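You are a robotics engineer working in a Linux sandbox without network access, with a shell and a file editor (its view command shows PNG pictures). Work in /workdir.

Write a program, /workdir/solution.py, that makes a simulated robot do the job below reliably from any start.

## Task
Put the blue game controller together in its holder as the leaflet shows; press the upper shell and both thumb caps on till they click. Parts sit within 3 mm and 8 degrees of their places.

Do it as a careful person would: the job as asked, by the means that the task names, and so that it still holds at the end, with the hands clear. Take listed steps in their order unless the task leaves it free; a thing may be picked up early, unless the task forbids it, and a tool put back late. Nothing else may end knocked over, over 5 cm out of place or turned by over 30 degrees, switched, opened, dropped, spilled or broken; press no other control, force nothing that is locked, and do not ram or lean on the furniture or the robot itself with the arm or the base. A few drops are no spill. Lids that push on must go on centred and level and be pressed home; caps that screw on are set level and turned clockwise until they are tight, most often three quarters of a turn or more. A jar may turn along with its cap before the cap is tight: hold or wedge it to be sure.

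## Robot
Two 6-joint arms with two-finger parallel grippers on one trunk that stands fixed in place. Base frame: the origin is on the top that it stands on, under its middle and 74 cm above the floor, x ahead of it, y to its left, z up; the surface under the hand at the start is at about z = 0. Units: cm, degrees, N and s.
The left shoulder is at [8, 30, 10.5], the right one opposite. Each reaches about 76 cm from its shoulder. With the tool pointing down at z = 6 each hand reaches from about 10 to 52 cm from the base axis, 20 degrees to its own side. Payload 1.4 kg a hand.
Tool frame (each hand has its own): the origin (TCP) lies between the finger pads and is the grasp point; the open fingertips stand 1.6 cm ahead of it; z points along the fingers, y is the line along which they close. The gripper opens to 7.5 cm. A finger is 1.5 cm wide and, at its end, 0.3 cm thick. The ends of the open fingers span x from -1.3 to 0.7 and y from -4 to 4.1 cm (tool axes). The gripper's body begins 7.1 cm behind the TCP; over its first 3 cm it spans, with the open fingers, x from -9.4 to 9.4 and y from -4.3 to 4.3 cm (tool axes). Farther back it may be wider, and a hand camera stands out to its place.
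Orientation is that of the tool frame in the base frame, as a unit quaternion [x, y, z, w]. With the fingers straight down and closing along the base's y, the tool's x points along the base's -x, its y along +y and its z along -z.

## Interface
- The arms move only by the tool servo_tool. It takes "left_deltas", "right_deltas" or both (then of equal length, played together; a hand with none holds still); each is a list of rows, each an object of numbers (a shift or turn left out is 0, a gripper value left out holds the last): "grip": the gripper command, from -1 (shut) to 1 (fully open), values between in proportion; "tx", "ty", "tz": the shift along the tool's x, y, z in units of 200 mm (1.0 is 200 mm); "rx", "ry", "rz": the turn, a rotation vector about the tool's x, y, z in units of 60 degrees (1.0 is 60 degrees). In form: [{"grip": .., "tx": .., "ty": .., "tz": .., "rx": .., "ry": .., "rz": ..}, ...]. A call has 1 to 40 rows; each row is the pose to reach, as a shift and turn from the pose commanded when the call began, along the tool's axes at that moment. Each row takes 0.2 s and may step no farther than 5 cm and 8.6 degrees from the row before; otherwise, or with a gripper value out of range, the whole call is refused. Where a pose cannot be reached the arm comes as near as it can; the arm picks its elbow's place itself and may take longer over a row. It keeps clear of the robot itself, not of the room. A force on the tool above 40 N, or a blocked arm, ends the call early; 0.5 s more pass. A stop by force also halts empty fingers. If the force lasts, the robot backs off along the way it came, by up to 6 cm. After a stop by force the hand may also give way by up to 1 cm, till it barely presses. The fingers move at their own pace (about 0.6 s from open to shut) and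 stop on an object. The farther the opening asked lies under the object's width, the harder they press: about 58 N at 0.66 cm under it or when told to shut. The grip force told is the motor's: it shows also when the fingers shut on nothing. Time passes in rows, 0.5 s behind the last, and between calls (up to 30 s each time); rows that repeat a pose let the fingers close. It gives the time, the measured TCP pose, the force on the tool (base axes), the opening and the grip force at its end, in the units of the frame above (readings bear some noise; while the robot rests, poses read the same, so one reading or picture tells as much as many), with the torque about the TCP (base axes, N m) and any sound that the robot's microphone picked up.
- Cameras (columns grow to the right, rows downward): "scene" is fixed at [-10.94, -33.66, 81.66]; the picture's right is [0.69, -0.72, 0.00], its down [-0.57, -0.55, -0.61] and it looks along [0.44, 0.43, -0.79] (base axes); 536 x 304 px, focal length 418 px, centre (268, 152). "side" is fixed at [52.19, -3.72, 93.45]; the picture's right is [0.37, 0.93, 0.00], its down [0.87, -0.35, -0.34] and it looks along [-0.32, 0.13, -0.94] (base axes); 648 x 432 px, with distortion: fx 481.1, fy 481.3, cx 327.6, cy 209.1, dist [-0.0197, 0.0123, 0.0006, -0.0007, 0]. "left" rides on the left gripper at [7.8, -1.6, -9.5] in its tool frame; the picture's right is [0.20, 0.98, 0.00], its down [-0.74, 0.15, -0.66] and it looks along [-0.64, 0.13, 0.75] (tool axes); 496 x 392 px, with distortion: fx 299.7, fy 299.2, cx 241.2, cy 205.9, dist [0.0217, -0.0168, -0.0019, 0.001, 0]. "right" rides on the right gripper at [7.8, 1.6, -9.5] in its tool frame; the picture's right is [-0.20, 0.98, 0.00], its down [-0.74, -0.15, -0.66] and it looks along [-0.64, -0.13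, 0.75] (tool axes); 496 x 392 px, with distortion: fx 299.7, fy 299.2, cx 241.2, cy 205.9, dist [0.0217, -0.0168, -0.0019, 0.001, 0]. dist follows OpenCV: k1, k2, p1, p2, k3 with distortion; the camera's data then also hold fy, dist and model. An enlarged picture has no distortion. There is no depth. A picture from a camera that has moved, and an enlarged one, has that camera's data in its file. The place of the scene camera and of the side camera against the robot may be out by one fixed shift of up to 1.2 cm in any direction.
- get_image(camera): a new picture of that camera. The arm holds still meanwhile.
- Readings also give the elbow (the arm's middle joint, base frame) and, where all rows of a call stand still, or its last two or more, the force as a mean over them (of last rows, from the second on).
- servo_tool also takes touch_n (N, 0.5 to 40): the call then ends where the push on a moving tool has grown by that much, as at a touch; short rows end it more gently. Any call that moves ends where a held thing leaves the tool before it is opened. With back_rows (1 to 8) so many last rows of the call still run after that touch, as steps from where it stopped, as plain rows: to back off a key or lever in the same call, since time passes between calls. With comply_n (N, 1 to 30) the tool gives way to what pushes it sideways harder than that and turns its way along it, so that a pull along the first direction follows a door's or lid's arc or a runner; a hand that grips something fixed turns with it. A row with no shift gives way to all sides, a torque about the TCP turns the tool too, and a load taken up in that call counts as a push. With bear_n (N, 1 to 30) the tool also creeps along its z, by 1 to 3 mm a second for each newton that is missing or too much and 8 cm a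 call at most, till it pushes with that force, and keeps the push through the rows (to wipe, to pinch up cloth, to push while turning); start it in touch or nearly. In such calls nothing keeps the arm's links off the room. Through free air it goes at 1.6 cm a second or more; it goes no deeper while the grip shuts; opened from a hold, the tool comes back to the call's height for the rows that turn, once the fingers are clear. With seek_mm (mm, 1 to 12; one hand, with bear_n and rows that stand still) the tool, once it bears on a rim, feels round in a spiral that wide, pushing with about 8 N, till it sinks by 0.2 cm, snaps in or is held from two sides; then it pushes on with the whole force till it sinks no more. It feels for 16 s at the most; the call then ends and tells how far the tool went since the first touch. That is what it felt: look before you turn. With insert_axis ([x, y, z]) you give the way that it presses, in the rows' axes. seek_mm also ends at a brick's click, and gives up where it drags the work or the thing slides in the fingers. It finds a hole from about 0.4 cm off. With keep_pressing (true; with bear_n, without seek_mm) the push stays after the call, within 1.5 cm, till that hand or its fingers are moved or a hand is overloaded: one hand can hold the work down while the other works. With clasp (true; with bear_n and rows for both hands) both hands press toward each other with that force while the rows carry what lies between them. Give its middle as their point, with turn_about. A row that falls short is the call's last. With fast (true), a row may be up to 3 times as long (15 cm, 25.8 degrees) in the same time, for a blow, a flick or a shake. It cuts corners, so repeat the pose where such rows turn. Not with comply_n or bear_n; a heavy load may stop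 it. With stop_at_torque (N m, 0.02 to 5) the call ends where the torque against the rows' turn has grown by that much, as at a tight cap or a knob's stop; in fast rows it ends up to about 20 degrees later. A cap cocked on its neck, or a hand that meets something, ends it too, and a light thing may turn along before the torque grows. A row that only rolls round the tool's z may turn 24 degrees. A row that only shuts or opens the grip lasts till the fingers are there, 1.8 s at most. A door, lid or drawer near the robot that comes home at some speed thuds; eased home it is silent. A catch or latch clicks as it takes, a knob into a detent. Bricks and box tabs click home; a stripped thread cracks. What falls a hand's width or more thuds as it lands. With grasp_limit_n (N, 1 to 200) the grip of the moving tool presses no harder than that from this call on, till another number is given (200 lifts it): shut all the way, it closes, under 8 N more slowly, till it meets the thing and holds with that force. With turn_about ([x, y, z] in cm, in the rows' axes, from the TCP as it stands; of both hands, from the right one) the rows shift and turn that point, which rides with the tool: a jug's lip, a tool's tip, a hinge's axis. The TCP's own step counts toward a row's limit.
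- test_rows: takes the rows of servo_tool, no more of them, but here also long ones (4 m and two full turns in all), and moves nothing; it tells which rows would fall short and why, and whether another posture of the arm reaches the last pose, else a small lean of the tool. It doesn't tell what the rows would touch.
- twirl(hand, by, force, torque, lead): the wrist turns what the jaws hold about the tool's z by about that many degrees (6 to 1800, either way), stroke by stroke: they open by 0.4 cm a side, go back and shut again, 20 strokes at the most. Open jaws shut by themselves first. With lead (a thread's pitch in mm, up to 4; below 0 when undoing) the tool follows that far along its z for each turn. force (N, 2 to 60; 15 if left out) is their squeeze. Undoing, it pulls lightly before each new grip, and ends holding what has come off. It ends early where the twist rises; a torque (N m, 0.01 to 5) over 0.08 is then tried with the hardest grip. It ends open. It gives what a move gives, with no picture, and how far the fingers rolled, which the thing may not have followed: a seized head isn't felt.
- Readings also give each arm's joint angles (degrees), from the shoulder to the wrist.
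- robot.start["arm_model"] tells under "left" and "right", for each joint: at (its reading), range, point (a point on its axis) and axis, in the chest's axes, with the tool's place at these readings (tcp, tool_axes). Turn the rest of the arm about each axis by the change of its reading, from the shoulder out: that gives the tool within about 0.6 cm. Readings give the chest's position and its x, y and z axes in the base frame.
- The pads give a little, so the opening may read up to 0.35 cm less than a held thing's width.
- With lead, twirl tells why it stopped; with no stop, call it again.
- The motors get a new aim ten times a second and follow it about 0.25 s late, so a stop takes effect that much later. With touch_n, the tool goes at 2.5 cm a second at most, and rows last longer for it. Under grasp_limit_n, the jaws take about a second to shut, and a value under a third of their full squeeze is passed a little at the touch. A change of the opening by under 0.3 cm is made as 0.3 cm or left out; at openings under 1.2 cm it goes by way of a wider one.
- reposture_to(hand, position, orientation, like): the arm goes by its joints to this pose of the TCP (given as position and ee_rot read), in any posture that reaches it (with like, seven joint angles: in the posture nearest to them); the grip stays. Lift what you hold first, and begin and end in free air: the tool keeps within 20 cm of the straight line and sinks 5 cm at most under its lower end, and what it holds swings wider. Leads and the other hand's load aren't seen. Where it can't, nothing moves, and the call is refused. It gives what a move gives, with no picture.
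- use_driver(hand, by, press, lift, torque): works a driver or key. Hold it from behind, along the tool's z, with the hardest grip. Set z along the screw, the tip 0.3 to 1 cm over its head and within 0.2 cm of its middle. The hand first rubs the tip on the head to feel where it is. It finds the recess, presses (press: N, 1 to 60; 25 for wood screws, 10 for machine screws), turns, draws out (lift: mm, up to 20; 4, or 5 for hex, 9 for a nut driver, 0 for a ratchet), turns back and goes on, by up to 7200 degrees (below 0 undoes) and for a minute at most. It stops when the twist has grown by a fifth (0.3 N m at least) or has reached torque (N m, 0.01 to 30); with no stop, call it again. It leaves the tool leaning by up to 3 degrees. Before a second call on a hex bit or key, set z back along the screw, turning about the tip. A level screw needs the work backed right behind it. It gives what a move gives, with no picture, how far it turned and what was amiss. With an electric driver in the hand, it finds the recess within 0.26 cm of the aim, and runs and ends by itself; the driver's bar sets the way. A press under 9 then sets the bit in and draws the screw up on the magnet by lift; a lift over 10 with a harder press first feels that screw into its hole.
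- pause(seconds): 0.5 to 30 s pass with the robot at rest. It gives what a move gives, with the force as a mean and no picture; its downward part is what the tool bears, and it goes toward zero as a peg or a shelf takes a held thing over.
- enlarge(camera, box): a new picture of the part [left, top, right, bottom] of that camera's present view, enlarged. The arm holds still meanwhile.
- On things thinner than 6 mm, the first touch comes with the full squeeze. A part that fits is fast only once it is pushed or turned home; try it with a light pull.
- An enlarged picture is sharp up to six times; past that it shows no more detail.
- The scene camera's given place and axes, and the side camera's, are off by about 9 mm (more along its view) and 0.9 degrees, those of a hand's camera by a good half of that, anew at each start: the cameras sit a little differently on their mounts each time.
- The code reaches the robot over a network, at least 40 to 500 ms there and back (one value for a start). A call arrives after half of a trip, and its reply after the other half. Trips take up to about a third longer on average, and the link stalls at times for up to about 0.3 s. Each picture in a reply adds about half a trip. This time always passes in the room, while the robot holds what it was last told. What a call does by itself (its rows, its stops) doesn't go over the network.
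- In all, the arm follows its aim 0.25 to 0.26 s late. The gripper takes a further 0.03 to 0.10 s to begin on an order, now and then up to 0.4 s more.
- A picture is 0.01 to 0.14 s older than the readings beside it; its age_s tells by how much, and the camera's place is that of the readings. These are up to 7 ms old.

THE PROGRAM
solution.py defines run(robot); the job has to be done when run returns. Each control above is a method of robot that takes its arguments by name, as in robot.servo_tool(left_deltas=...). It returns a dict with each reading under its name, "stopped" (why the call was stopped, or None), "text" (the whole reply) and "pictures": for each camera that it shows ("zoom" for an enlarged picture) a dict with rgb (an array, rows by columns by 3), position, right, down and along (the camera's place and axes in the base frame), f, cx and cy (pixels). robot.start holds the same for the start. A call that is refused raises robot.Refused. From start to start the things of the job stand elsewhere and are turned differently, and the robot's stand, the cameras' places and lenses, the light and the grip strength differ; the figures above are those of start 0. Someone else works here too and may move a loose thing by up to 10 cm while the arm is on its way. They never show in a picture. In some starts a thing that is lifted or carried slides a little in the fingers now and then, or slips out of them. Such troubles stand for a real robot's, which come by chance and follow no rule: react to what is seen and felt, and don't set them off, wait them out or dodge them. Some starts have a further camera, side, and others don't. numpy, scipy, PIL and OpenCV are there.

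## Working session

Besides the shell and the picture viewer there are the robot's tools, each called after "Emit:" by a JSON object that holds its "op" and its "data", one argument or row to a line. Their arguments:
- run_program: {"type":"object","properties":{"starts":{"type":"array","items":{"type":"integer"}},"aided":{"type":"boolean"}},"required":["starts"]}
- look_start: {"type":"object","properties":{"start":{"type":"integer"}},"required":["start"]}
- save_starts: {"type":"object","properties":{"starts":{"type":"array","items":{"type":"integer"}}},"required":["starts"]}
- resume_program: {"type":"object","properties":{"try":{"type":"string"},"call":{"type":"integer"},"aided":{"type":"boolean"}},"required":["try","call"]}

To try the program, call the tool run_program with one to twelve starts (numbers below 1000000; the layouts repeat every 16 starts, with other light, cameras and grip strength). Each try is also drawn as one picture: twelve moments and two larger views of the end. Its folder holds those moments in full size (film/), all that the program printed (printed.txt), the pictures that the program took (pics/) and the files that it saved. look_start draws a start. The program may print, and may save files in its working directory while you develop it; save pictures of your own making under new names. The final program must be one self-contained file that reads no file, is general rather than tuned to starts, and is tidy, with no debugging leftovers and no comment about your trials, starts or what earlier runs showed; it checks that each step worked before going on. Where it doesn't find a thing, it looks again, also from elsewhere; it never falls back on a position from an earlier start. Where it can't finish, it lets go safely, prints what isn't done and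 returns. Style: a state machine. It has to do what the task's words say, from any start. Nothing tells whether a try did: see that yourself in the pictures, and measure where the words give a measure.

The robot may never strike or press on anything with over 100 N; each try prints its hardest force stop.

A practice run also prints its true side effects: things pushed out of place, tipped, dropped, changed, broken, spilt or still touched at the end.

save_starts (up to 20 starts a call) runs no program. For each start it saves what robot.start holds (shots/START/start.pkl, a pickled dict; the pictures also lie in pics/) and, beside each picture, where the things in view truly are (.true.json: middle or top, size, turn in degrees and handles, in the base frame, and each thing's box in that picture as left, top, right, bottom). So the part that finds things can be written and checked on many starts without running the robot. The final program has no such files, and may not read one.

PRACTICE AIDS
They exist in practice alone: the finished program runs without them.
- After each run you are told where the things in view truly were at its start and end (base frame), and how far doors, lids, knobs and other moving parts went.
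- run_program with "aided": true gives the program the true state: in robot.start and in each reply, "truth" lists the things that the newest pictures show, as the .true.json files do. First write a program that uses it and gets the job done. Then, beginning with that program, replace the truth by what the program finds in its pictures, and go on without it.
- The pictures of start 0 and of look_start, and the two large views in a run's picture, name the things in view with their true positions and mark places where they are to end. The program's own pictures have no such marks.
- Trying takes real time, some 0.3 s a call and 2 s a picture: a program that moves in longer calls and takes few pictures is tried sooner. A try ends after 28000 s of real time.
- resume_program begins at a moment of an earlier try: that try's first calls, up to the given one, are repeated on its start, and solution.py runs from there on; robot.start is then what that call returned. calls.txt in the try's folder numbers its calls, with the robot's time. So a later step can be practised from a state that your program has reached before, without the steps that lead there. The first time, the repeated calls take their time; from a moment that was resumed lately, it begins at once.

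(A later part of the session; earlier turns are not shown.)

Emit:
{"op": "run_program", "data": {
  "starts": [32,33,34,35,36,37,38,39,40,41,42,47]
}}

```text
start 32: the program ran to its end; ended at 689 s after 605 calls; force stops 0; side effects: none; picture: runs/038_start32/film.png
truly, at the start (base frame, cm): red rumble motor middle [34.8, 17.3, 1.2], turned -2.0 degrees; yellow rumble motor middle [11.7, 13.7, 1.2], turned -55.0 degrees; battery pack middle [35.9, 5.2, 0.6], turned -165.0 degrees; controller board middle [26.3, 35.8, 1.1], turned -5.0 degrees; cross key middle [44.2, -16.1, 0.9], turned -142.0 degrees; orange key row middle [17.3, 4.2, 0.9], turned 3.0 degrees; upper controller shell middle [23.8, -11.8, 1.0], turned -80.0 degrees; thumb cap middle [39.9, 20.4, 0.9], turned -136.0 degrees; thumb cap middle [30.4, 24.6, 0.9], turned -95.0 degrees; small board rest middle [36.5, 31.0, 0.7], turned -90.0 degrees; keypad board middle [37.0, -35.0, 2.4], turned -90.0 degrees; key switch middle [22.8, -30.5, 0.8], turned -90.0 degrees; key switch middle [23.2, -25.5, 0.8], turned -90.0 degrees; key switch middle [23.2, -35.5, 0.8], turned -90.0 degrees; leaflet middle [53.6, 12.0, 13.3], turned -90.0 degrees; lower controller shell middle [26.8, 12.0, 1.7], turned -90.0 degrees
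truly, at the end (base frame, cm): red rumble motor middle [24.3, 17.9, 2.1], turned 16.0 degrees; yellow rumble motor middle [24.3, 6.1, 2.1], turned -69.0 degrees; battery pack middle [28.4, 11.9, 1.5], turned -90.0 degrees; controller board middle [28.4, 12.0, 3.2], turned -91.0 degrees; cross key middle [27.6, 12.0, 3.2], turned 89.0 degrees; orange key row middle [29.9, 11.9, 3.2], turned -90.0 degrees; upper controller shell middle [26.7, 11.9, 2.8], turned -90.0 degrees; thumb cap middle [28.4, 7.0, 4.3], turned -41.0 degrees; thumb cap middle [28.5, 17.0, 4.3], turned -95.0 degrees; small board rest middle [36.5, 31.0, 0.7], turned -90.0 degrees; keypad board middle [37.0, -35.0, 2.4], turned -90.0 degrees; key switch middle [22.8, -30.5, 0.8], turned -90.0 degrees; key switch middle [23.2, -25.5, 0.8], turned -90.0 degrees; key switch middle [23.2, -35.5, 0.8], turned -90.0 degrees; leaflet middle [53.6, 12.0, 13.3], turned -90.0 degrees; lower controller shell middle [26.7, 12.0, 1.7], turned -90.0 degrees
the controller is assembled

start 33: the program ran to its end; ended at 557 s after 491 calls; force stops 0; side effects: none; picture: runs/038_start33/film.png
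truly, at the start (base frame, cm): red rumble motor middle [28.3, 14.8, 1.2], turned -44.0 degrees; yellow rumble motor middle [32.1, 48.1, 1.2], turned 52.0 degrees; battery pack middle [23.5, 31.6, 0.6], turned -59.0 degrees; controller board middle [23.1, 46.5, 1.1], turned 66.0 degrees; cross key middle [39.4, 4.2, 0.9], turned -119.0 degrees; orange key row middle [27.8, -6.2, 0.9], turned 145.0 degrees; upper controller shell middle [19.5, 6.9, 1.0], turned -86.0 degrees; thumb cap middle [45.1, 13.2, 0.9], turned -7.0 degrees; thumb cap middle [48.4, 20.9, 0.9], turned -16.0 degrees; keypad board middle [47.0, -25.0, 2.4], turned -90.0 degrees; lower controller shell middle [36.8, 22.0, 1.7], turned -90.0 degrees; key switch middle [33.2, -25.5, 0.8], turned -90.0 degrees; keypad case middle [36.2, -40.0, 1.0], turned -90.0 degrees; key switch middle [32.8, -20.5, 0.8], turned -90.0 degrees; small board rest middle [46.5, 41.0, 0.7], turned -90.0 degrees; key switch middle [27.0, -25.5, 0.8], turned -90.0 degrees
truly, at the end (base frame, cm): red rumble motor middle [34.2, 27.9, 2.1], turned -29.0 degrees; yellow rumble motor middle [34.3, 16.0, 2.1], turned 54.0 degrees; controller board middle [38.4, 21.9, 3.2], turned -91.0 degrees; cross key middle [37.6, 21.9, 3.2], turned 0.0 degrees; orange key row middle [39.9, 21.9, 3.2], turned -91.0 degrees; upper controller shell middle [36.7, 21.9, 2.8], turned -90.0 degrees; thumb cap middle [38.5, 26.9, 4.3], turned 125.0 degrees; thumb cap middle [38.4, 16.9, 4.3], turned 72.0 degrees; keypad board middle [47.0, -25.0, 2.4], turned -90.0 degrees; lower controller shell middle [36.7, 21.9, 1.7], turned -90.0 degrees; key switch middle [33.2, -25.5, 0.8], turned -90.0 degrees; keypad case middle [36.2, -40.0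, 1.0], turned -90.0 degrees; key switch middle [32.8, -20.5, 0.8], turned -90.0 degrees; small board rest middle [46.5, 41.0, 0.7], turned -90.0 degrees; key switch middle [27.0, -25.5, 0.8], turned -90.0 degrees; key switch middle [27.4, -20.5, 0.8], turned -90.0 degrees
the controller is assembled

start 34: the program ran to its end; ended at 1424 s after 775 calls; force stops 0; side effects: none; picture: runs/038_start34/film.png
truly, at the start (base frame, cm): red rumble motor middle [23.5, 9.4, 1.2], turned -37.0 degrees; yellow rumble motor middle [25.0, 32.5, 1.2], turned -89.0 degrees; battery pack middle [19.9, 22.9, 0.6], turned -139.0 degrees; controller board middle [39.6, 34.1, 2.3], turned -41.0 degrees; cross key middle [9.8, 9.2, 0.9], turned -68.0 degrees; orange key row middle [19.5, -15.7, 0.9], turned 168.0 degrees; upper controller shell middle [31.6, -10.4, 1.0], turned -72.0 degrees; thumb cap middle [18.0, -8.5, 0.9], turned -147.0 degrees; thumb cap middle [20.3, 15.4, 0.9], turned -114.0 degrees; small board rest middle [39.8, 28.8, 0.7], turned -109.0 degrees; keypad board middle [42.0, -35.0, 2.4], turned -90.0 degrees; key switch middle [27.8, -30.5, 0.8], turned -90.0 degrees; key switch middle [28.2, -25.5, 0.8], turned -90.0 degrees; key switch middle [22.4, -30.5, 0.8], turned -90.0 degrees; key switch middle [22.0, -25.5, 0.8], turned -90.0 degrees; lower controller shell middle [31.8, 12.0, 1.7], turned -90.0 degrees
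truly, at the end (base frame, cm): red rumble motor middle [29.2, 18.0, 2.1], turned -38.0 degrees; yellow rumble motor middle [29.3, 6.2, 2.1], turned -162.0 degrees; controller board middle [33.4, 12.0, 3.2], turned -90.0 degrees; cross key middle [1.4, 14.3, 0.9], turned -64.0 degrees; orange key row middle [34.9, 12.0, 3.2], turned -90.0 degrees; upper controller shell middle [12.9, 2.5, 1.0], turned -62.0 degrees; thumb cap middle [18.0, -8.5, 0.9], turned -147.0 degrees; thumb cap middle [20.3, 15.4, 0.9], turned -114.0 degrees; small board rest middle [39.8, 28.8, 0.7], turned -109.0 degrees; key switch middle [22.0, -25.5, 0.8], turned -90.0 degrees; key switch middle [28.2, -25.5, 0.8], turned -90.0 degrees; key switch middle [22.4, -30.5, 0.8], turned -90.0 degrees; key switch middle [27.8, -30.5, 0.8], turned -90.0 degrees; lower controller shell middle [31.7, 12.0, 1.7], turned -90.0 degrees; key switch middle [22.0, -35.5, 0.8], turned -90.0 degrees; key switch middle [28.2, -35.5, 0.8], turned -90.0 degrees
board: stopped in row 6 (left hand): the held thing left the tool; the commanded pose is now the measured one
board: slipped out of the fingers
cross key: the cross key isn't where it was seen
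cross key: not found
cross key: not found
cross key: the cross key isn't where it was seen
cross key: the cross key isn't where it was seen
cross key: not found
not done: cross key, upper shell, left thumb cap, right thumb cap

start 35: the program ran to its end; ended at 513 s after 553 calls; force stops 0; side effects: none; picture: runs/038_start35/film.png
truly, at the start (base frame, cm): red rumble motor middle [44.0, 24.4, 1.2], turned -179.0 degrees; yellow rumble motor middle [19.0, 31.0, 1.2], turned -131.0 degrees; battery pack middle [22.8, 37.6, 0.6], turned 142.0 degrees; controller board middle [38.4, 38.6, 1.1], turned -171.0 degrees; cross key middle [32.4, 9.0, 0.9], turned -158.0 degrees; orange key row middle [28.2, 29.0, 0.9], turned 64.0 degrees; upper controller shell middle [36.0, -5.1, 1.0], turned 149.0 degrees; thumb cap middle [22.6, 13.1, 0.9], turned 42.0 degrees; thumb cap middle [22.4, 21.5, 0.9], turned -176.0 degrees; lower controller shell middle [36.8, 22.0, 1.7], turned -90.0 degrees; small board rest middle [45.5, 34.5, 0.7], turned -101.0 degrees; keypad board middle [47.0, -25.0, 2.4], turned -90.0 degrees; key switch middle [33.2, -25.5, 0.8], turned -90.0 degrees; long board rest middle [47.0, -25.0, 0.7], turned -90.0 degrees; keypad case middle [36.2, -40.0, 1.0], turned -90.0 degrees; key switch middle [32.8, -20.5, 0.8], turned -90.0 degrees
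truly, at the end (base frame, cm): red rumble motor middle [34.3, 28.0, 2.1], turned -134.0 degrees; yellow rumble motor middle [34.3, 16.1, 2.1], turned 150.0 degrees; controller board middle [38.5, 22.0, 3.2], turned -90.0 degrees; cross key middle [37.6, 22.1, 3.2], turned -91.0 degrees; orange key row middle [39.9, 22.0, 3.2], turned 89.0 degrees; upper controller shell middle [36.7, 22.1, 2.8], turned -90.0 degrees; thumb cap middle [38.5, 27.0, 4.3], turned 86.0 degrees; thumb cap middle [38.4, 17.0, 4.3], turned 168.0 degrees; lower controller shell middle [36.7, 22.1, 1.7], turned -90.0 degrees; small board rest middle [45.6, 34.5, 0.7], turned -101.0 degrees; keypad board middle [47.0, -25.0, 2.4], turned -90.0 degrees; key switch middle [33.2, -25.5, 0.8], turned -90.0 degrees; long board rest middle [47.0, -25.0, 0.7], turned -90.0 degrees; keypad case middle [36.2, -40.0, 1.0], turned -90.0 degrees; key switch middle [32.8, -20.5, 0.8], turned -90.0 degrees; key switch middle [27.0, -25.5, 0.8], turned -90.0 degrees
key row: the key row has gone from under the hand
the controller is assembled

start 36: the program ran to its end; ended at 982 s after 704 calls; force stops 0; side effects: none; picture: runs/038_start36/film.png
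truly, at the start (base frame, cm): red rumble motor middle [39.0, 39.5, 1.2], turned 83.0 degrees; yellow rumble motor middle [21.1, 39.5, 1.2], turned -130.0 degrees; battery pack middle [34.8, 30.7, 0.6], turned -79.0 degrees; controller board middle [36.0, 30.3, 2.2], turned 178.0 degrees; cross key middle [34.5, -3.1, 0.9], turned -56.0 degrees; orange key row middle [27.1, -5.9, 0.9], turned -124.0 degrees; upper controller shell middle [19.7, 13.4, 1.0], turned -172.0 degrees; thumb cap middle [48.1, 7.7, 0.9], turned -91.0 degrees; thumb cap middle [48.7, 20.3, 0.9], turned 156.0 degrees; small board rest middle [46.5, 31.0, 0.7], turned -90.0 degrees; keypad board middle [47.0, -35.0, 2.4], turned -90.0 degrees; key switch middle [33.2, -35.5, 0.8], turned -90.0 degrees; long board rest middle [47.0, -35.0, 0.7], turned -90.0 degrees; lower controller shell middle [36.8, 12.0, 1.7], turned -90.0 degrees; keypad case middle [36.2, -50.0, 1.0], turned -90.0 degrees; leaflet middle [62.6, 15.8, 13.3], turned -89.0 degrees
truly, at the end (base frame, cm): controller board middle [38.5, 11.8, 3.2], turned -90.0 degrees; cross key middle [37.7, 11.9, 3.2], turned 90.0 degrees; orange key row middle [39.9, 11.9, 3.2], turned -90.0 degrees; upper controller shell middle [36.8, 11.9, 2.8], turned -90.0 degrees; thumb cap middle [38.5, 16.8, 4.3], turned -136.0 degrees; thumb cap middle [38.5, 6.8, 4.3], turned -78.0 degrees; small board rest middle [46.5, 31.0, 0.7], turned -90.0 degrees; keypad board middle [47.0, -35.0, 2.4], turned -90.0 degrees; key switch middle [33.2, -35.5, 0.8], turned -90.0 degrees; long board rest middle [47.0, -35.0, 0.7], turned -90.0 degrees; lower controller shell middle [36.8, 11.9, 1.7], turned -91.0 degrees; keypad case middle [36.2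, -50.0, 1.0], turned -90.0 degrees; leaflet middle [62.6, 15.8, 13.3], turned -89.0 degrees; thumb cap rest middle [49.0, -5.0, 0.7], turned -90.0 degrees; leaflet middle [63.6, -50.0, 13.3], turned -90.0 degrees
right thumb cap: the right thumb cap has gone from under the hand
the controller is assembled

start 37: the program ran to its end; ended at 719 s after 676 calls; force stops 0; side effects: none; picture: runs/038_start37/film.png
truly, at the start (base frame, cm): red rumble motor middle [12.6, -0.5, 1.2], turned 64.0 degrees; yellow rumble motor middle [25.0, 39.2, 1.2], turned -55.0 degrees; battery pack middle [23.4, 5.5, 0.6], turned 101.0 degrees; controller board middle [44.3, 36.4, 2.0], turned 112.0 degrees; cross key middle [24.7, 17.8, 0.9], turned 168.0 degrees; orange key row middle [59.8, -13.0, 0.9], turned -153.0 degrees; upper controller shell middle [32.6, -8.7, 1.0], turned -107.0 degrees; thumb cap middle [47.0, 5.5, 0.9], turned 83.0 degrees; thumb cap middle [15.6, 7.7, 0.9], turned 145.0 degrees; small board rest middle [44.7, 28.6, 0.7], turned -102.0 degrees; key switch middle [32.8, -30.5, 0.8], turned -90.0 degrees; keypad board middle [47.0, -35.0, 2.4], turned -90.0 degrees; key switch middle [33.2, -25.5, 0.8], turned -90.0 degrees; key switch middle [33.2, -35.5, 0.8], turned -90.0 degrees; key switch middle [27.4, -30.5, 0.8], turned -90.0 degrees; key switch middle [27.0, -25.5, 0.8], turned -90.0 degrees
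truly, at the end (base frame, cm): red rumble motor middle [34.4, 17.9, 2.1], turned 109.0 degrees; yellow rumble motor middle [34.2, 6.0, 2.1], turned -69.0 degrees; battery pack middle [38.5, 11.9, 1.5], turned 89.0 degrees; controller board middle [38.5, 11.9, 3.2], turned -91.0 degrees; cross key middle [37.7, 11.9, 3.2], turned 179.0 degrees; orange key row middle [39.9, 11.9, 3.2], turned -91.0 degrees; upper controller shell middle [36.8, 11.9, 2.8], turned -90.0 degrees; thumb cap middle [38.5, 6.9, 4.3], turned 83.0 degrees; thumb cap middle [38.6, 16.9, 4.3], turned 175.0 degrees; small board rest middle [44.7, 28.6, 0.7], turned -102.0 degrees; key switch middle [32.8, -30.5, 0.8], turned -90.0 degrees; key switch middle [33.2, -25.5, 0.8], turned -90.0 degrees; keypad board middle [47.0, -35.0, 2.4], turned -90.0 degrees; key switch middle [33.2, -35.5, 0.8], turned -90.0 degrees; key switch middle [27.4, -30.5, 0.8], turned -90.0 degrees; key switch middle [27.0, -25.5, 0.8], turned -90.0 degrees
board: the board isn't where it was seen
the controller is assembled

start 38: the program ran to its end; ended at 763 s after 648 calls; force stops 0; side effects: none; picture: runs/038_start38/film.png
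truly, at the start (base frame, cm): red rumble motor middle [42.4, -2.8, 1.2], turned 23.0 degrees; yellow rumble motor middle [18.1, 19.4, 1.2], turned 71.0 degrees; battery pack middle [36.7, 25.6, 0.6], turned 65.0 degrees; controller board middle [21.2, 9.1, 1.1], turned 73.0 degrees; cross key middle [13.9, 7.4, 0.9], turned 14.0 degrees; orange key row middle [29.2, -12.9, 0.9], turned 34.0 degrees; upper controller shell middle [40.5, -13.9, 1.0], turned -94.0 degrees; thumb cap middle [27.0, -2.1, 0.9], turned 95.0 degrees; thumb cap middle [49.0, 16.3, 0.9], turned -34.0 degrees; small board rest middle [46.5, 31.0, 0.7], turned -90.0 degrees; key switch middle [32.8, -30.5, 0.8], turned -90.0 degrees; keypad board middle [47.0, -35.0, 2.4], turned -90.0 degrees; key switch middle [33.2, -35.5, 0.8], turned -90.0 degrees; long board rest middle [47.0, -35.0, 0.7], turned -90.0 degrees; key switch middle [27.0, -35.5, 0.8], turned -90.0 degrees; lower controller shell middle [36.8, 12.0, 1.7], turned -90.0 degrees
truly, at the end (base frame, cm): red rumble motor middle [34.3, 17.9, 2.1], turned 85.0 degrees; yellow rumble motor middle [34.3, 6.0, 2.1], turned 49.0 degrees; battery pack middle [38.5, 11.9, 1.5], turned 90.0 degrees; controller board middle [38.5, 11.9, 3.2], turned -91.0 degrees; cross key middle [37.7, 11.9, 3.2], turned 89.0 degrees; orange key row middle [39.9, 11.9, 3.2], turned 89.0 degrees; upper controller shell middle [36.7, 11.9, 2.8], turned -90.0 degrees; thumb cap middle [38.4, 6.9, 4.3], turned 157.0 degrees; thumb cap middle [38.6, 16.9, 4.3], turned 54.0 degrees; small board rest middle [46.5, 31.0, 0.7], turned -90.0 degrees; key switch middle [32.8, -30.5, 0.8], turned -90.0 degrees; keypad board middle [47.0, -35.0, 2.4], turned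 -90.0 degrees; key switch middle [33.2, -35.5, 0.8], turned -90.0 degrees; long board rest middle [47.0, -35.0, 0.7], turned -90.0 degrees; key switch middle [27.0, -35.5, 0.8], turned -90.0 degrees; lower controller shell middle [36.7, 11.9, 1.7], turned -90.0 degrees
the controller is assembled

start 39: the program ran to its end; ended at 597 s after 629 calls; force stops 0; side effects: none; picture: runs/038_start39/film.png
truly, at the start (base frame, cm): red rumble motor middle [16.6, 0.3, 1.2], turned 105.0 degrees; yellow rumble motor middle [45.6, 20.8, 1.2], turned 177.0 degrees; battery pack middle [30.4, 39.7, 0.6], turned -94.0 degrees; controller board middle [18.3, 30.5, 1.1], turned -88.0 degrees; cross key middle [13.1, 24.4, 0.9], turned -93.0 degrees; orange key row middle [28.1, 10.0, 0.9], turned -105.0 degrees; upper controller shell middle [35.4, -6.4, 1.0], turned -86.0 degrees; thumb cap middle [37.1, -23.3, 0.9], turned -83.0 degrees; thumb cap middle [23.3, -9.0, 0.9], turned 172.0 degrees; small board rest middle [46.5, 31.0, 0.7], turned -90.0 degrees; key switch middle [32.8, -30.5, 0.8], turned -90.0 degrees; keypad board middle [47.0, -35.0, 2.4], turned -90.0 degrees; key switch middle [33.2, -25.5, 0.8], turned -90.0 degrees; key switch middle [33.2, -35.5, 0.8], turned -90.0 degrees; long board rest middle [47.0, -35.0, 0.7], turned -90.0 degrees; key switch middle [27.4, -30.5, 0.8], turned -90.0 degrees
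truly, at the end (base frame, cm): red rumble motor middle [34.2, 17.9, 2.1], turned 149.0 degrees; yellow rumble motor middle [34.2, 6.1, 2.1], turned -143.0 degrees; battery pack middle [38.5, 11.9, 1.5], turned -90.0 degrees; controller board middle [38.5, 11.9, 3.2], turned -91.0 degrees; cross key middle [37.6, 12.0, 3.2], turned 0.0 degrees; orange key row middle [39.9, 11.9, 3.2], turned -90.0 degrees; upper controller shell middle [36.7, 12.0, 2.8], turned -90.0 degrees; thumb cap middle [38.4, 6.9, 4.3], turned 52.0 degrees; thumb cap middle [38.5, 16.9, 4.3], turned 125.0 degrees; small board rest middle [46.5, 31.0, 0.7], turned -90.0 degrees; key switch middle [32.8, -30.5, 0.8], turned -90.0 degrees; key switch middle [33.2, -25.5, 0.8], turned -90.0 degrees; keypad board middle [47.0, -35.0, 2.4], turned -90.0 degrees; key switch middle [33.2, -35.5, 0.8], turned -90.0 degrees; long board rest middle [47.0, -35.0, 0.7], turned -90.0 degrees; key switch middle [27.4, -30.5, 0.8], turned -90.0 degrees
the controller is assembled

start 40: the program ran to its end; ended at 1641 s after 952 calls; force stops 0; side effects: none; picture: runs/038_start40/film.png
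truly, at the start (base frame, cm): red rumble motor middle [31.7, 0.2, 1.2], turned 5.0 degrees; yellow rumble motor middle [26.0, 32.3, 1.2], turned -80.0 degrees; battery pack middle [34.9, 25.9, 0.6], turned 16.0 degrees; controller board middle [15.0, 24.5, 1.1], turned 93.0 degrees; cross key middle [16.0, 6.4, 0.9], turned -84.0 degrees; orange key row middle [13.9, -9.3, 0.9], turned 161.0 degrees; upper controller shell middle [33.2, -17.4, 1.0], turned -5.0 degrees; thumb cap middle [45.5, 5.5, 0.9], turned -147.0 degrees; thumb cap middle [44.0, 11.3, 0.9], turned -25.0 degrees; small board rest middle [41.5, 31.0, 0.7], turned -90.0 degrees; keypad board middle [42.0, -35.0, 2.4], turned -90.0 degrees; long board rest middle [42.0, -35.0, 0.7], turned -90.0 degrees; key switch middle [27.8, -30.5, 0.8], turned -90.0 degrees; key switch middle [28.2, -25.5, 0.8], turned -90.0 degrees; key switch middle [28.2, -35.5, 0.8], turned -90.0 degrees; key switch middle [22.4, -30.5, 0.8], turned -90.0 degrees
truly, at the end (base frame, cm): controller board middle [33.5, 11.9, 3.2], turned -91.0 degrees; cross key middle [32.7, 11.9, 3.2], turned -1.0 degrees; orange key row middle [35.0, 11.9, 3.2], turned 89.0 degrees; upper controller shell middle [31.7, 11.9, 2.8], turned -90.0 degrees; thumb cap middle [45.5, 5.5, 0.9], turned -147.0 degrees; thumb cap middle [32.7, 17.1, 4.4], turned 74.0 degrees; small board rest middle [41.5, 31.0, 0.7], turned -90.0 degrees; keypad board middle [42.0, -35.0, 2.4], turned -90.0 degrees; key switch middle [27.8, -30.5, 0.8], turned -90.0 degrees; long board rest middle [42.0, -35.0, 0.7], turned -90.0 degrees; key switch middle [28.2, -25.5, 0.8], turned -90.0 degrees; key switch middle [28.2, -35.5, 0.8], turned -90.0 degrees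; lower controller shell middle [31.7, 12.0, 1.7], turned -90.0 degrees; key switch middle [22.4, -30.5, 0.8], turned -90.0 degrees; key switch middle [22.0, -25.5, 0.8], turned -90.0 degrees; leaflet middle [58.6, 12.0, 13.3], turned -90.0 degrees
left thumb cap: it isn't in its place
left thumb cap: the left thumb cap isn't where it was seen
left thumb cap: the left thumb cap isn't where it was seen
left thumb cap: no way to fetch the left thumb cap
left thumb cap: the left thumb cap isn't where it was seen
left thumb cap: the left thumb cap isn't where it was seen
left thumb cap: the left thumb cap isn't where it was seen
left thumb cap: the left thumb cap isn't where it was seen
left thumb cap: the left thumb cap isn't where it was seen
left thumb cap: the left thumb cap isn't where it was seen
left thumb cap: the left thumb cap isn't where it was seen
left thumb cap: the left thumb cap isn't where it was seen
left thumb cap: no way to fetch the left thumb cap
not done: left thumb cap, right thumb cap

start 41: the program ran to its end; ended at 1328 s after 851 calls; force stops 1, the hardest at 40 N; side effects: none; picture: runs/038_start41/film.png
truly, at the start (base frame, cm): red rumble motor middle [38.8, 36.4, 1.2], turned 155.0 degrees; yellow rumble motor middle [49.4, 15.3, 1.2], turned -8.0 degrees; battery pack middle [46.4, 25.4, 0.6], turned 115.0 degrees; controller board middle [20.9, 25.8, 1.1], turned -4.0 degrees; cross key middle [38.9, 29.6, 0.9], turned -44.0 degrees; orange key row middle [11.5, 5.1, 0.9], turned 11.0 degrees; upper controller shell middle [34.2, -4.0, 1.0], turned 31.0 degrees; thumb cap middle [46.9, -11.2, 0.9], turned 75.0 degrees; thumb cap middle [24.7, 18.3, 0.9], turned -88.0 degrees; keypad board middle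 [47.0, -30.0, 2.4], turned -90.0 degrees; key switch middle [33.2, -30.5, 0.8], turned -90.0 degrees; key switch middle [32.8, -25.5, 0.8], turned -90.0 degrees; small board rest middle [46.5, 36.0, 0.7], turned -90.0 degrees; key switch middle [33.2, -20.5, 0.8], turned -90.0 degrees; lower controller shell middle [36.8, 17.0, 1.7], turned -90.0 degrees; key switch middle [27.0, -30.5, 0.8], turned -90.0 degrees
truly, at the end (base frame, cm): controller board middle [38.5, 17.1, 3.2], turned -91.0 degrees; cross key middle [37.7, 17.1, 3.2], turned 0.0 degrees; orange key row middle [40.0, 17.1, 3.2], turned 89.0 degrees; upper controller shell middle [36.8, 17.0, 2.8], turned -90.0 degrees; thumb cap middle [46.9, -11.2, 0.9], turned 75.0 degrees; thumb cap middle [38.2, 22.0, 4.7], turned -59.0 degrees; key switch middle [32.8, -25.5, 0.8], turned -90.0 degrees; key switch middle [28.2, -25.5, 0.8], turned -96.0 degrees; key switch middle [33.7, -30.5, 0.8], turned -94.0 degrees; key switch middle [30.6, -32.8, 0.8], turned -90.0 degrees; key switch middle [33.5, -20.8, 0.8], turned -91.0 degrees; key switch middle [26.6, -20.7, 0.8], turned -90.0 degrees; small board rest middle [46.5, 36.0, 0.7], turned -90.0 degrees; lower controller shell middle [36.8, 17.0, 1.7], turned -90.0 degrees; keypad board middle [47.0, -30.0, 2.4], turned -90.0 degrees; long board rest middle [47.0, -30.0, 0.7], turned -90.0 degrees
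left thumb cap: it isn't in its place
left thumb cap: the left thumb cap isn't where it was seen
left thumb cap: the left thumb cap has gone from under the hand
left thumb cap: the left thumb cap isn't where it was seen
left thumb cap: the left thumb cap isn't where it was seen
left thumb cap: the left thumb cap has gone from under the hand
left thumb cap: the fingers didn't get hold of the left thumb cap
left thumb cap: the fingers didn't get hold of the left thumb cap
left thumb cap: the left thumb cap isn't where it was seen
left thumb cap: the left thumb cap isn't where it was seen
left thumb cap: the left thumb cap isn't where it was seen
left thumb cap: the left thumb cap isn't where it was seen
left thumb cap: the left thumb cap isn't where it was seen
not done: left thumb cap, right thumb cap

start 42: the program ran to its end; ended at 718 s after 615 calls; force stops 1, the hardest at 41 N; side effects: none; picture: runs/038_start42/film.png
truly, at the start (base frame, cm): red rumble motor middle [18.4, -0.4, 1.2], turned 168.0 degrees; yellow rumble motor middle [41.9, 26.0, 1.2], turned 65.0 degrees; battery pack middle [16.9, 14.2, 0.6], turned -94.0 degrees; controller board middle [54.5, 40.7, 1.1], turned 159.0 degrees; cross key middle [25.1, -4.7, 0.9], turned 128.0 degrees; orange key row middle [44.7, 4.5, 0.9], turned -128.0 degrees; upper controller shell middle [35.8, -9.6, 1.0], turned -99.0 degrees; thumb cap middle [20.7, 21.2, 0.9], turned 47.0 degrees; thumb cap middle [45.7, -1.4, 0.9], turned 115.0 degrees; key switch middle [32.8, -30.5, 0.8], turned -90.0 degrees; keypad board middle [47.0, -35.0, 2.4], turned -90.0 degrees; key switch middle [33.2, -25.5, 0.8], turned -90.0 degrees; key switch middle [33.2, -35.5, 0.8], turned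 -90.0 degrees; small board rest middle [49.5, 33.1, 0.7], turned -89.0 degrees; key switch middle [27.4, -30.5, 0.8], turned -90.0 degrees; key switch middle [27.0, -25.5, 0.8], turned -90.0 degrees
truly, at the end (base frame, cm): red rumble motor middle [34.3, 17.9, 2.1], turned -160.0 degrees; yellow rumble motor middle [34.4, 6.0, 2.1], turned 35.0 degrees; battery pack middle [38.6, 11.9, 1.5], turned -90.0 degrees; controller board middle [38.6, 11.9, 3.2], turned -90.0 degrees; cross key middle [37.7, 11.9, 3.2], turned 180.0 degrees; orange key row middle [40.0, 11.9, 3.2], turned -90.0 degrees; upper controller shell middle [36.8, 12.0, 2.8], turned -90.0 degrees; thumb cap middle [38.5, 6.9, 4.3], turned 64.0 degrees; thumb cap middle [38.6, 16.9, 4.3], turned -125.0 degrees; key switch middle [32.8, -30.5, 0.8], turned -90.0 degrees; key switch middle [33.2, -25.5, 0.8], turned -90.0 degrees; keypad board middle [47.0, -35.0, 2.4], turned -90.0 degrees; key switch middle [33.2, -35.5, 0.8], turned -90.0 degrees; long board rest middle [47.0, -35.0, 0.7], turned -90.0 degrees; small board rest middle [49.5, 33.1, 0.7], turned -89.0 degrees; key switch middle [27.4, -30.5, 0.8], turned -90.0 degrees
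the controller is assembled

start 47: the program ran to its end; ended at 679 s after 548 calls; force stops 0; side effects: none; picture: runs/038_start47/film.png
truly, at the start (base frame, cm): red rumble motor middle [25.1, 12.7, 1.2], turned 132.0 degrees; yellow rumble motor middle [25.4, 1.3, 1.2], turned -96.0 degrees; battery pack middle [58.7, 39.5, 0.6], turned 100.0 degrees; controller board middle [37.7, 33.9, 1.1], turned 164.0 degrees; cross key middle [18.6, -11.1, 0.9], turned -39.0 degrees; orange key row middle [15.0, 2.5, 0.9], turned -106.0 degrees; upper controller shell middle [40.0, -10.1, 1.0], turned -90.0 degrees; thumb cap middle [20.3, 5.7, 0.9], turned -108.0 degrees; thumb cap middle [51.2, -12.6, 0.9], turned 27.0 degrees; small board rest middle [46.5, 31.0, 0.7], turned -90.0 degrees; key switch middle [32.8, -30.5, 0.8], turned -90.0 degrees; key switch middle [33.2, -25.5, 0.8], turned -90.0 degrees; keypad board middle [47.0, -35.0, 2.4], turned -90.0 degrees; key switch middle [33.2, -35.5, 0.8], turned -90.0 degrees; long board rest middle [47.0, -35.0, 0.7], turned -90.0 degrees; key switch middle [27.4, -30.5, 0.8], turned -90.0 degrees
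truly, at the end (base frame, cm): red rumble motor middle [34.3, 18.0, 2.1], turned 148.0 degrees; yellow rumble motor middle [34.2, 6.2, 2.1], turned -64.0 degrees; battery pack middle [58.7, 39.5, 0.6], turned 100.0 degrees; controller board middle [37.7, 33.9, 1.1], turned 164.0 degrees; cross key middle [18.6, -11.1, 0.9], turned -39.0 degrees; orange key row middle [15.0, 2.5, 0.9], turned -106.0 degrees; upper controller shell middle [40.0, -10.1, 1.0], turned -90.0 degrees; thumb cap middle [20.3, 5.7, 0.9], turned -108.0 degrees; thumb cap middle [51.2, -12.6, 0.9], turned 27.0 degrees; lower controller shell middle [36.7, 12.1, 1.7], turned -90.0 degrees; key switch middle [32.8, -30.5, 0.8], turned -90.0 degrees; key switch middle [33.2, -25.5, 0.8], turned -90.0 degrees; keypad board middle [47.0, -35.0, 2.4], turned -90.0 degrees; key switch middle [33.2, -35.5, 0.8], turned -90.0 degrees; long board rest middle [47.0, -35.0, 0.7], turned -90.0 degrees; key switch middle [27.4, -30.5, 0.8], turned -90.0 degrees
battery: no way to fetch the battery
battery: no way to fetch the battery
battery: no way to fetch the battery
battery: no way to fetch the battery
battery: no way to fetch the battery
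battery: no way to fetch the battery
battery: no way to fetch the battery
battery: no way to fetch the battery
battery: no way to fetch the battery
battery: no way to fetch the battery
battery: no way to fetch the battery
battery: no way to fetch the battery
battery: no way to fetch the battery
not done: battery, board, key row, cross key, upper shell, left thumb cap, right thumb cap
```

```bash
cd /workdir; ./lg 038_start40 zzz 170 | awk '/== plan left thumb/{f=1} f' | head -90
```

```text
[422 884s] == plan left thumb cap (t 0)
[422 887s] move left left thumb cap cost 1.1 (60, 2.0, [0.0, 0.0]) open 3.6 tool yaw -120 tilt 0 from [43.93 10.7 0. ] tilt 0 spot None 
[422 887s] == approach left thumb cap (t 0)
[425 892s] #196 locate left thumb cap score 0.71 n 151 at [43.84 10.74 -0.36] yaw -0.0 tilt 0.0 moved [-0.03 -0.1 -0.36 -0.04 0.01 -0. ] left
[426 893s] move left left thumb cap cost -1.4 (60, 2.0, [0.0, 0.0]) open 3.6 tool yaw -120 tilt 0 from [43.88 10.72 0. ] tilt 0 spot None AT
[427 893s] == come_down left thumb cap (t 0)
[429 895s] #198 come_down left thumb cap score 0.68 n 349 at [43.96 10.78 0.13] yaw 180.0 tilt 0.2 moved [ 0.08 0.05 0.13 -0.25 -0.01 -0. ] 
[431 897s] #199 come_down left thumb cap score 0.60 n 321 at [44. 10.88 -0. ] yaw 180.0 tilt 0.1 moved [ 0.04 0.08 -0. -0.14 -0.02 -0. ] 
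[433 898s] #200 come_down left thumb cap score 0.66 n 302 at [43.98 10.91 0. ] yaw 180.0 tilt 0.0 moved [-0.02 0.02 0. -0.03 -0.04 -0. ] 
[434 899s] == grasp left thumb cap (t 516)
[436 901s] #201 fit_held assembly score 0.61 n 225 at [43.94 10.96 0.08] yaw -179.9 tilt 0.2 moved [ 0.05 -0. 0.08 0.05 -0.25 -0. ] 
[437 902s] == carry left thumb cap (t 521)
[441 908s] #202 fit_held assembly score 0.58 n 179 at [33.29 16.49 6.28] yaw -90.4 tilt 0.2 moved [-0.05 0.02 0.06 0.13 -0.09 0. ] 
[441 911s] #203 measure assembly score 0.55 n 676 at [31.45 11.62 0.15] yaw -90.0 tilt 1.4 moved [-0.21 0.07 0.15 -0.27 1.34 0.53] 
[441 911s] miss [-0.09 -0.17 2.75 0.34 -1.51 -0.41] F [ 4.6 -3.4 0.8] grip [-0.04 0.08 0.3 0.18 0.3 0. ]
[441 911s] == insert left thumb cap (t 0)
[445 915s] #204 fit_held assembly score 0.55 n 185 at [33.19 16.49 4.58] yaw -90.5 tilt 0.2 moved [-0.05 0.01 0.06 0.01 0.01 -0. ] 
[445 918s] #205 measure assembly score 0.66 n 582 at [31.3 11.52 0.02] yaw -90.5 tilt 0.6 moved [-0.09 0.05 0.02 -0.04 -0.55 -0.01] 
[445 918s] miss [ 0.11 -0.03 1.1 -0.08 0.39 -0.02] F [0.3 0. 0.6] grip [-0.04 0.07 0.31 0.17 0.31 0. ]
[448 922s] #206 fit_held assembly score 0.56 n 186 at [33.31 16.44 4.55] yaw -90.5 tilt 0.4 moved [-0.05 0.01 0.06 -0.05 0.01 0. ] 
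[448 925s] #207 measure assembly score 0.67 n 569 at [31.39 11.47 -0. ] yaw -90.5 tilt 0.1 moved [ 0. -0.01 -0. -0.04 -0.11 -0.03] 
[448 925s] miss [ 0.1 -0.03 1.1 -0.08 0.5 0.01] F [ 0.1 -0.9 1. ] grip [-0.03 0.07 0.31 0.16 0.26 0. ]
[451 928s] #208 fit_held assembly score 0.53 n 184 at [33.23 16.54 4.37] yaw -90.5 tilt 0.6 moved [-0.04 0.01 0.05 -0.01 0.04 0. ] 
[451 931s] #209 measure assembly score 0.68 n 531 at [31.37 11.44 0.04] yaw -90.5 tilt 0.1 moved [-0.02 -0.04 0.04 0.04 -0.08 -0.05] 
[451 931s] miss [0.03 0.11 0.88 0.23 0.64 0.05] F [ 0.5 -0.7 0. ] grip [-0.04 0.07 0.31 0.12 0.25 0. ]
[454 935s] #210 fit_held assembly score 0.57 n 181 at [33.18 16.5 4.39] yaw -90.6 tilt 0.2 moved [-0.05 0.01 0.05 0. -0.04 -0. ] 
[454 938s] #211 measure assembly score 0.68 n 534 at [31.37 11.45 -0.02] yaw -90.6 tilt 0.1 moved [-0.01 -0.03 -0.02 -0.06 -0.02 -0.1 ] 
[454 938s] miss [-0.03 0.06 0.97 0.17 0.17 0.01] F [ 1.3 -0.1 0. ] grip [-0.04 0.07 0.31 0.16 0.25 0. ]
[458 943s] #212 fit_held assembly score 0.31 n 190 at [32.94 16.77 3.83] yaw -90.2 tilt 0.9 moved [-0.17 0.06 0.16 -0.72 -0.77 -0. ] 
[458 946s] #213 measure assembly score 0.70 n 410 at [31.54 11.53 -0.1 ] yaw -90.4 tilt 0.2 moved [ 0.16 0.05 -0.1 -0.11 0.12 0.12] 
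[458 946s] miss [-0.29 0.2 0.33 -0.47 -0.82 0.14] F [ 3. -2.3 6. ] grip [-0.05 0.08 0.25 0.94 -0.47 -0. ]
[458 946s] == release left thumb cap (t 0)
[462 953s] == inspect left thumb cap (t 548)
[465 958s] #214 sight_seat assembly score 0.68 n 583 at [31.24 11.54 0.05] yaw -90.7 tilt 0.3 moved [-0.14 0.06 0.05 0.11 0.24 -0.19] 
[465 958s] #215 sits left thumb cap score 0.10 n 219 at [33.41 16.25 3.54] yaw -90.5 tilt 3.9 moved [ 0.15 -0.21 0.15 3.86 0.24 0. ] 
[465 958s] reckoned off [-0.02 -0.21 0.41] shift [-0.18 0.06 0.27]
[465 958s] PRINT left thumb cap: it isn't in its place
[465 958s] == recover left thumb cap (t 0)
[471 962s] == plan left thumb cap (t 0)
[471 962s] == search left thumb cap (t 0)
[473 966s] #216 sight_holder assembly score 0.66 n 511 at [31.39 11.52 0.05] yaw -90.4 tilt 0.6 moved [0. 0.04 0.05 0.62 0. 0.11] 
[474 973s] #218 locate left thumb cap score 0.20 n 154 at [40.51 26.34 -0.01] yaw 0.0 tilt 0.0 moved [-0.12 -0.1 -0.01 -0. 0. 0. ] left
[477 986s] #220 sight_holder assembly score 0.67 n 396 at [31.64 11.42 0.16] yaw -90.9 tilt 1.0 moved [ 0.02 -0.08 0.16 -0.05 -1. -0.44] 
[478 997s] #222 locate left thumb cap score 0.23 n 165 at [41.48 27.98 1.25] yaw 0.3 tilt 88.9 moved [ 0.34 0.01 0.25 -1.06 -0. 0.31] left
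[481 1010s] #224 sight_holder assembly score 0.68 n 602 at [31.52 11.31 0.1 ] yaw -90.4 tilt 1.2 moved [ 0.13 -0.17 0.1 -1.23 -0.04 0.09] 
[482 1014s] #227 sight_holder assembly score 0.81 n 144 at [33.03 12.98 0.01] yaw -90.5 tilt 0.2 moved [-0.13 -0.02 0.01 -0.14 -0.07 0.04] 
[483 1021s] #229 locate left thumb cap score 0.29 n 111 at [ 21.39 -30.85 -0.37] yaw 0.0 tilt 0.0 moved [ 0.24 0.05 -0.37 -0. 0. 0. ] scene
[484 1028s] #230 locate left thumb cap score 0.38 n 67 at [ 26.82 -34.81 0.84] yaw 10.9 tilt 94.3 moved [ 0.17 0.02 -0.17 4.26 0.76 0.83] scene
[485 1033s] #231 locate left thumb cap score 0.33 n 115 at [ 26.47 -31. -0.15] yaw 0.0 tilt 0.0 moved [ 0.15 -0.01 -0.15 0. 0. 0. ] scene
[486 1041s] #232 locate left thumb cap score 0.25 n 115 at [ 26.99 -25.92 -0.18] yaw -0.0 tilt 0.0 moved [ 0.17 0.05 -0.18 -0. 0.01 -0. ] scene
[487 1044s] #233 locate left thumb cap score 0.40 n 52 at [ 42.03 -26.63 0.03] yaw 0.0 tilt 0.0 moved [-0.06 -0.08 0.03 -0. 0. 0. ] scene
[488 1046s] #234 locate left thumb cap score 0.56 n 57 at [37.02 20.76 0.59] yaw -94.9 tilt 61.5 moved [-0.25 -0.41 0.04 -2.84 6.77 -7.02] scene
[488 1046s] == plan left thumb cap (t 0)
[488 1049s] move left left thumb cap cost 32.0 (0, np.float64(2.01), [0.0, 0.0]) open 3.6 tool yaw -9 tilt 15 from [37.02 20.76 0.59] tilt 61 spot (array([34. , 34.76]), 
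[488 1049s] == approach left thumb cap (t 0)
[492 1056s] #235 locate left thumb cap score 0.18 n 35 at [41.64 16.55 1.24] yaw 168.1 tilt 72.5 moved [ 0.36 -0.27 0.1 -4.24 1.75 -2.48] left
[492 1056s] PRINT left thumb cap: the left thumb cap isn't where it was seen
[492 1056s] == recover left thumb cap (t 0)
[498 1061s] == plan left thumb cap (t 0)
[498 1061s] == search left thumb cap (t 0)
[501 1067s] #237 locate left thumb cap score 0.15 n 196 at [41.04 34.07 0.28] yaw -0.0 tilt 0.0 moved [ 0.12 -0.04 0.28 0. -0. -0. ] left
[504 1076s] #239 sight_holder assembly score 0.70 n 406 at [31.39 11.8 -0.02] yaw -90.7 tilt 1.2 moved [ 0.11 -0.06 -0.02 0.93 -0.75 -0.25] 
[505 1079s] #241 locate left thumb cap score 0.25 n 154 at [42.74 1.29 0.63] yaw 0.3 tilt 55.3 moved [ -0.01 -0.04 0.09 -12.75 0.22 0.52] left
[508 1090s] #243 sight_holder assembly score 0.69 n 422 at [31.31 11.78 -0.21] yaw -90.2 tilt 0.8 moved [ 0.06 -0.14 -0.21 -0.1 0.81 0.3 ] 
[509 1095s] #245 locate left thumb cap score 0.25 n 97 at [39.92 26.46 1.33] yaw -175.5 tilt 76.9 moved [-0.3 0.07 0.79 -8.75 -2.38 5.88] left
[510 1101s] #246 locate left thumb cap score 0.17 n 139 at [42. -0.7 -0.02] yaw 0.0 tilt 0.0 moved [ 0.04 0.01 -0.02 -0. 0. 0. ] left
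[511 1104s] #248 sight_holder assembly score 0.83 n 136 at [31.39 11.41 0. ] yaw -90.8 tilt 0.1 moved [-0. -0.06 0. -0.04 0.08 -0.26] 
[512 1109s] #250 locate left thumb cap score 0.31 n 113 at [ 21.76 -30.75 -0.63] yaw 0.0 tilt 0.0 moved [ 0.51 0.14 -0.63 -0. 0.01 0. ] scene
[513 1115s] #251 locate left thumb cap score 0.41 n 90 at [ 26.78 -31.21 -0.3 ] yaw -0.5 tilt 18.9 moved [ 0.36 0.03 -0.44 -4.48 3.62 -0.9 ] scene
[513 1115s] == plan left thumb cap (t 0)
[513 1115s] == review left thumb cap (t 0)
[513 1115s] == next_part left thumb cap (t 0)
[513 1115s] == plan left thumb cap (t 0)
[513 1116s] move right left thumb cap cost 0.4 (90, 2.0, [0.0, 0.0]) open 3.6 tool yaw 75 tilt 19 from [ 26.78 -31.21 -0.3 ] tilt 19 spot (array([21.5, 0. ]), 0, 0) 
[513 1116s] == approach left thumb cap (t 0)
[518 1124s] #252 locate left thumb cap score 0.39 n 101 at [ 27.46 -30.01 1.16] yaw 1.7 tilt 88.0 moved [-0.06 0.09 0.16 -2. -0. 1.72] right
[518 1124s] PRINT left thumb cap: the left thumb cap isn't where it was seen
[518 1124s] == recover left thumb cap (t 0)
[524 1128s] == plan left thumb cap (t 0)
[524 1128s] == search left thumb cap (t 0)
[527 1135s] #254 locate left thumb cap score 0.37 n 131 at [ 22.48 -30.24 0.82] yaw 2.6 tilt 90.4 moved [-0.07 0.04 -0.18 0.45 -0. 2.6 ] right
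[528 1140s] #255 locate left thumb cap score 0.34 n 135 at [ 28.94 -25.6 0.73] yaw -88.3 tilt 93.8 moved [ 0.06 0.13 -0.28 -0. -3.75 1.6 ] right
[529 1148s] #256 locate left thumb cap score 0.32 n 158 at [ 29.27 -35.57 1.51] yaw -88.5 tilt 94.0 moved [-0.04 0.14 0.5 0. -3.96 1.44] right
[530 1160s] #257 locate left thumb cap score 0.16 n 230 at [ 40.99 -32.45 -0.1 ] yaw -0.0 tilt 0.0 moved [ 0.09 -0.07 -0.1 -0. -0.01 -0. ] right
[535 1173s] #259 sight_holder assembly score 0.71 n 337 at [30.76 10.32 -0.3 ] yaw -90.7 tilt 0.5 moved [ 0.12 -0.03 -0.3 -0.48 0.2 -0.18] 
[536 1179s] #261 locate left thumb cap score 0.30 n 168 at [ 20.37 -26.11 0.42] yaw 100.6 tilt 70.0 moved [ 0. -0.12 -0.12 -0.66 1.9 0.79] left
[537 1185s] #262 locate left thumb cap score 0.24 n 192 at [ 27.19 -25.63 -0.06] yaw 0.0 tilt 0.0 moved [-0. -0.07 -0.06 0.01 0. 0. ] left
[538 1193s] #263 locate left thumb cap score 0.26 n 154 at [ 40.32 -27.84 0.15] yaw 0.1 tilt 16.7 moved [ 0.1 -0.09 0.01 -2.69 -1.05 0.26] left
[539 1202s] #264 locate left thumb cap score 0.19 n 145 at [ 42.44 -26.93 0.02] yaw 0.0 tilt 0.0 moved [-0.12 0.08 0.02 0. -0. 0. ] left
[540 1208s] #265 locate left thumb cap score 0.25 n 88 at [42.41 -2.64 1.27] yaw -176.3 tilt 92.0 moved [-0.31 0.03 0.27 -1.96 -0.34 -6.21] left
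```

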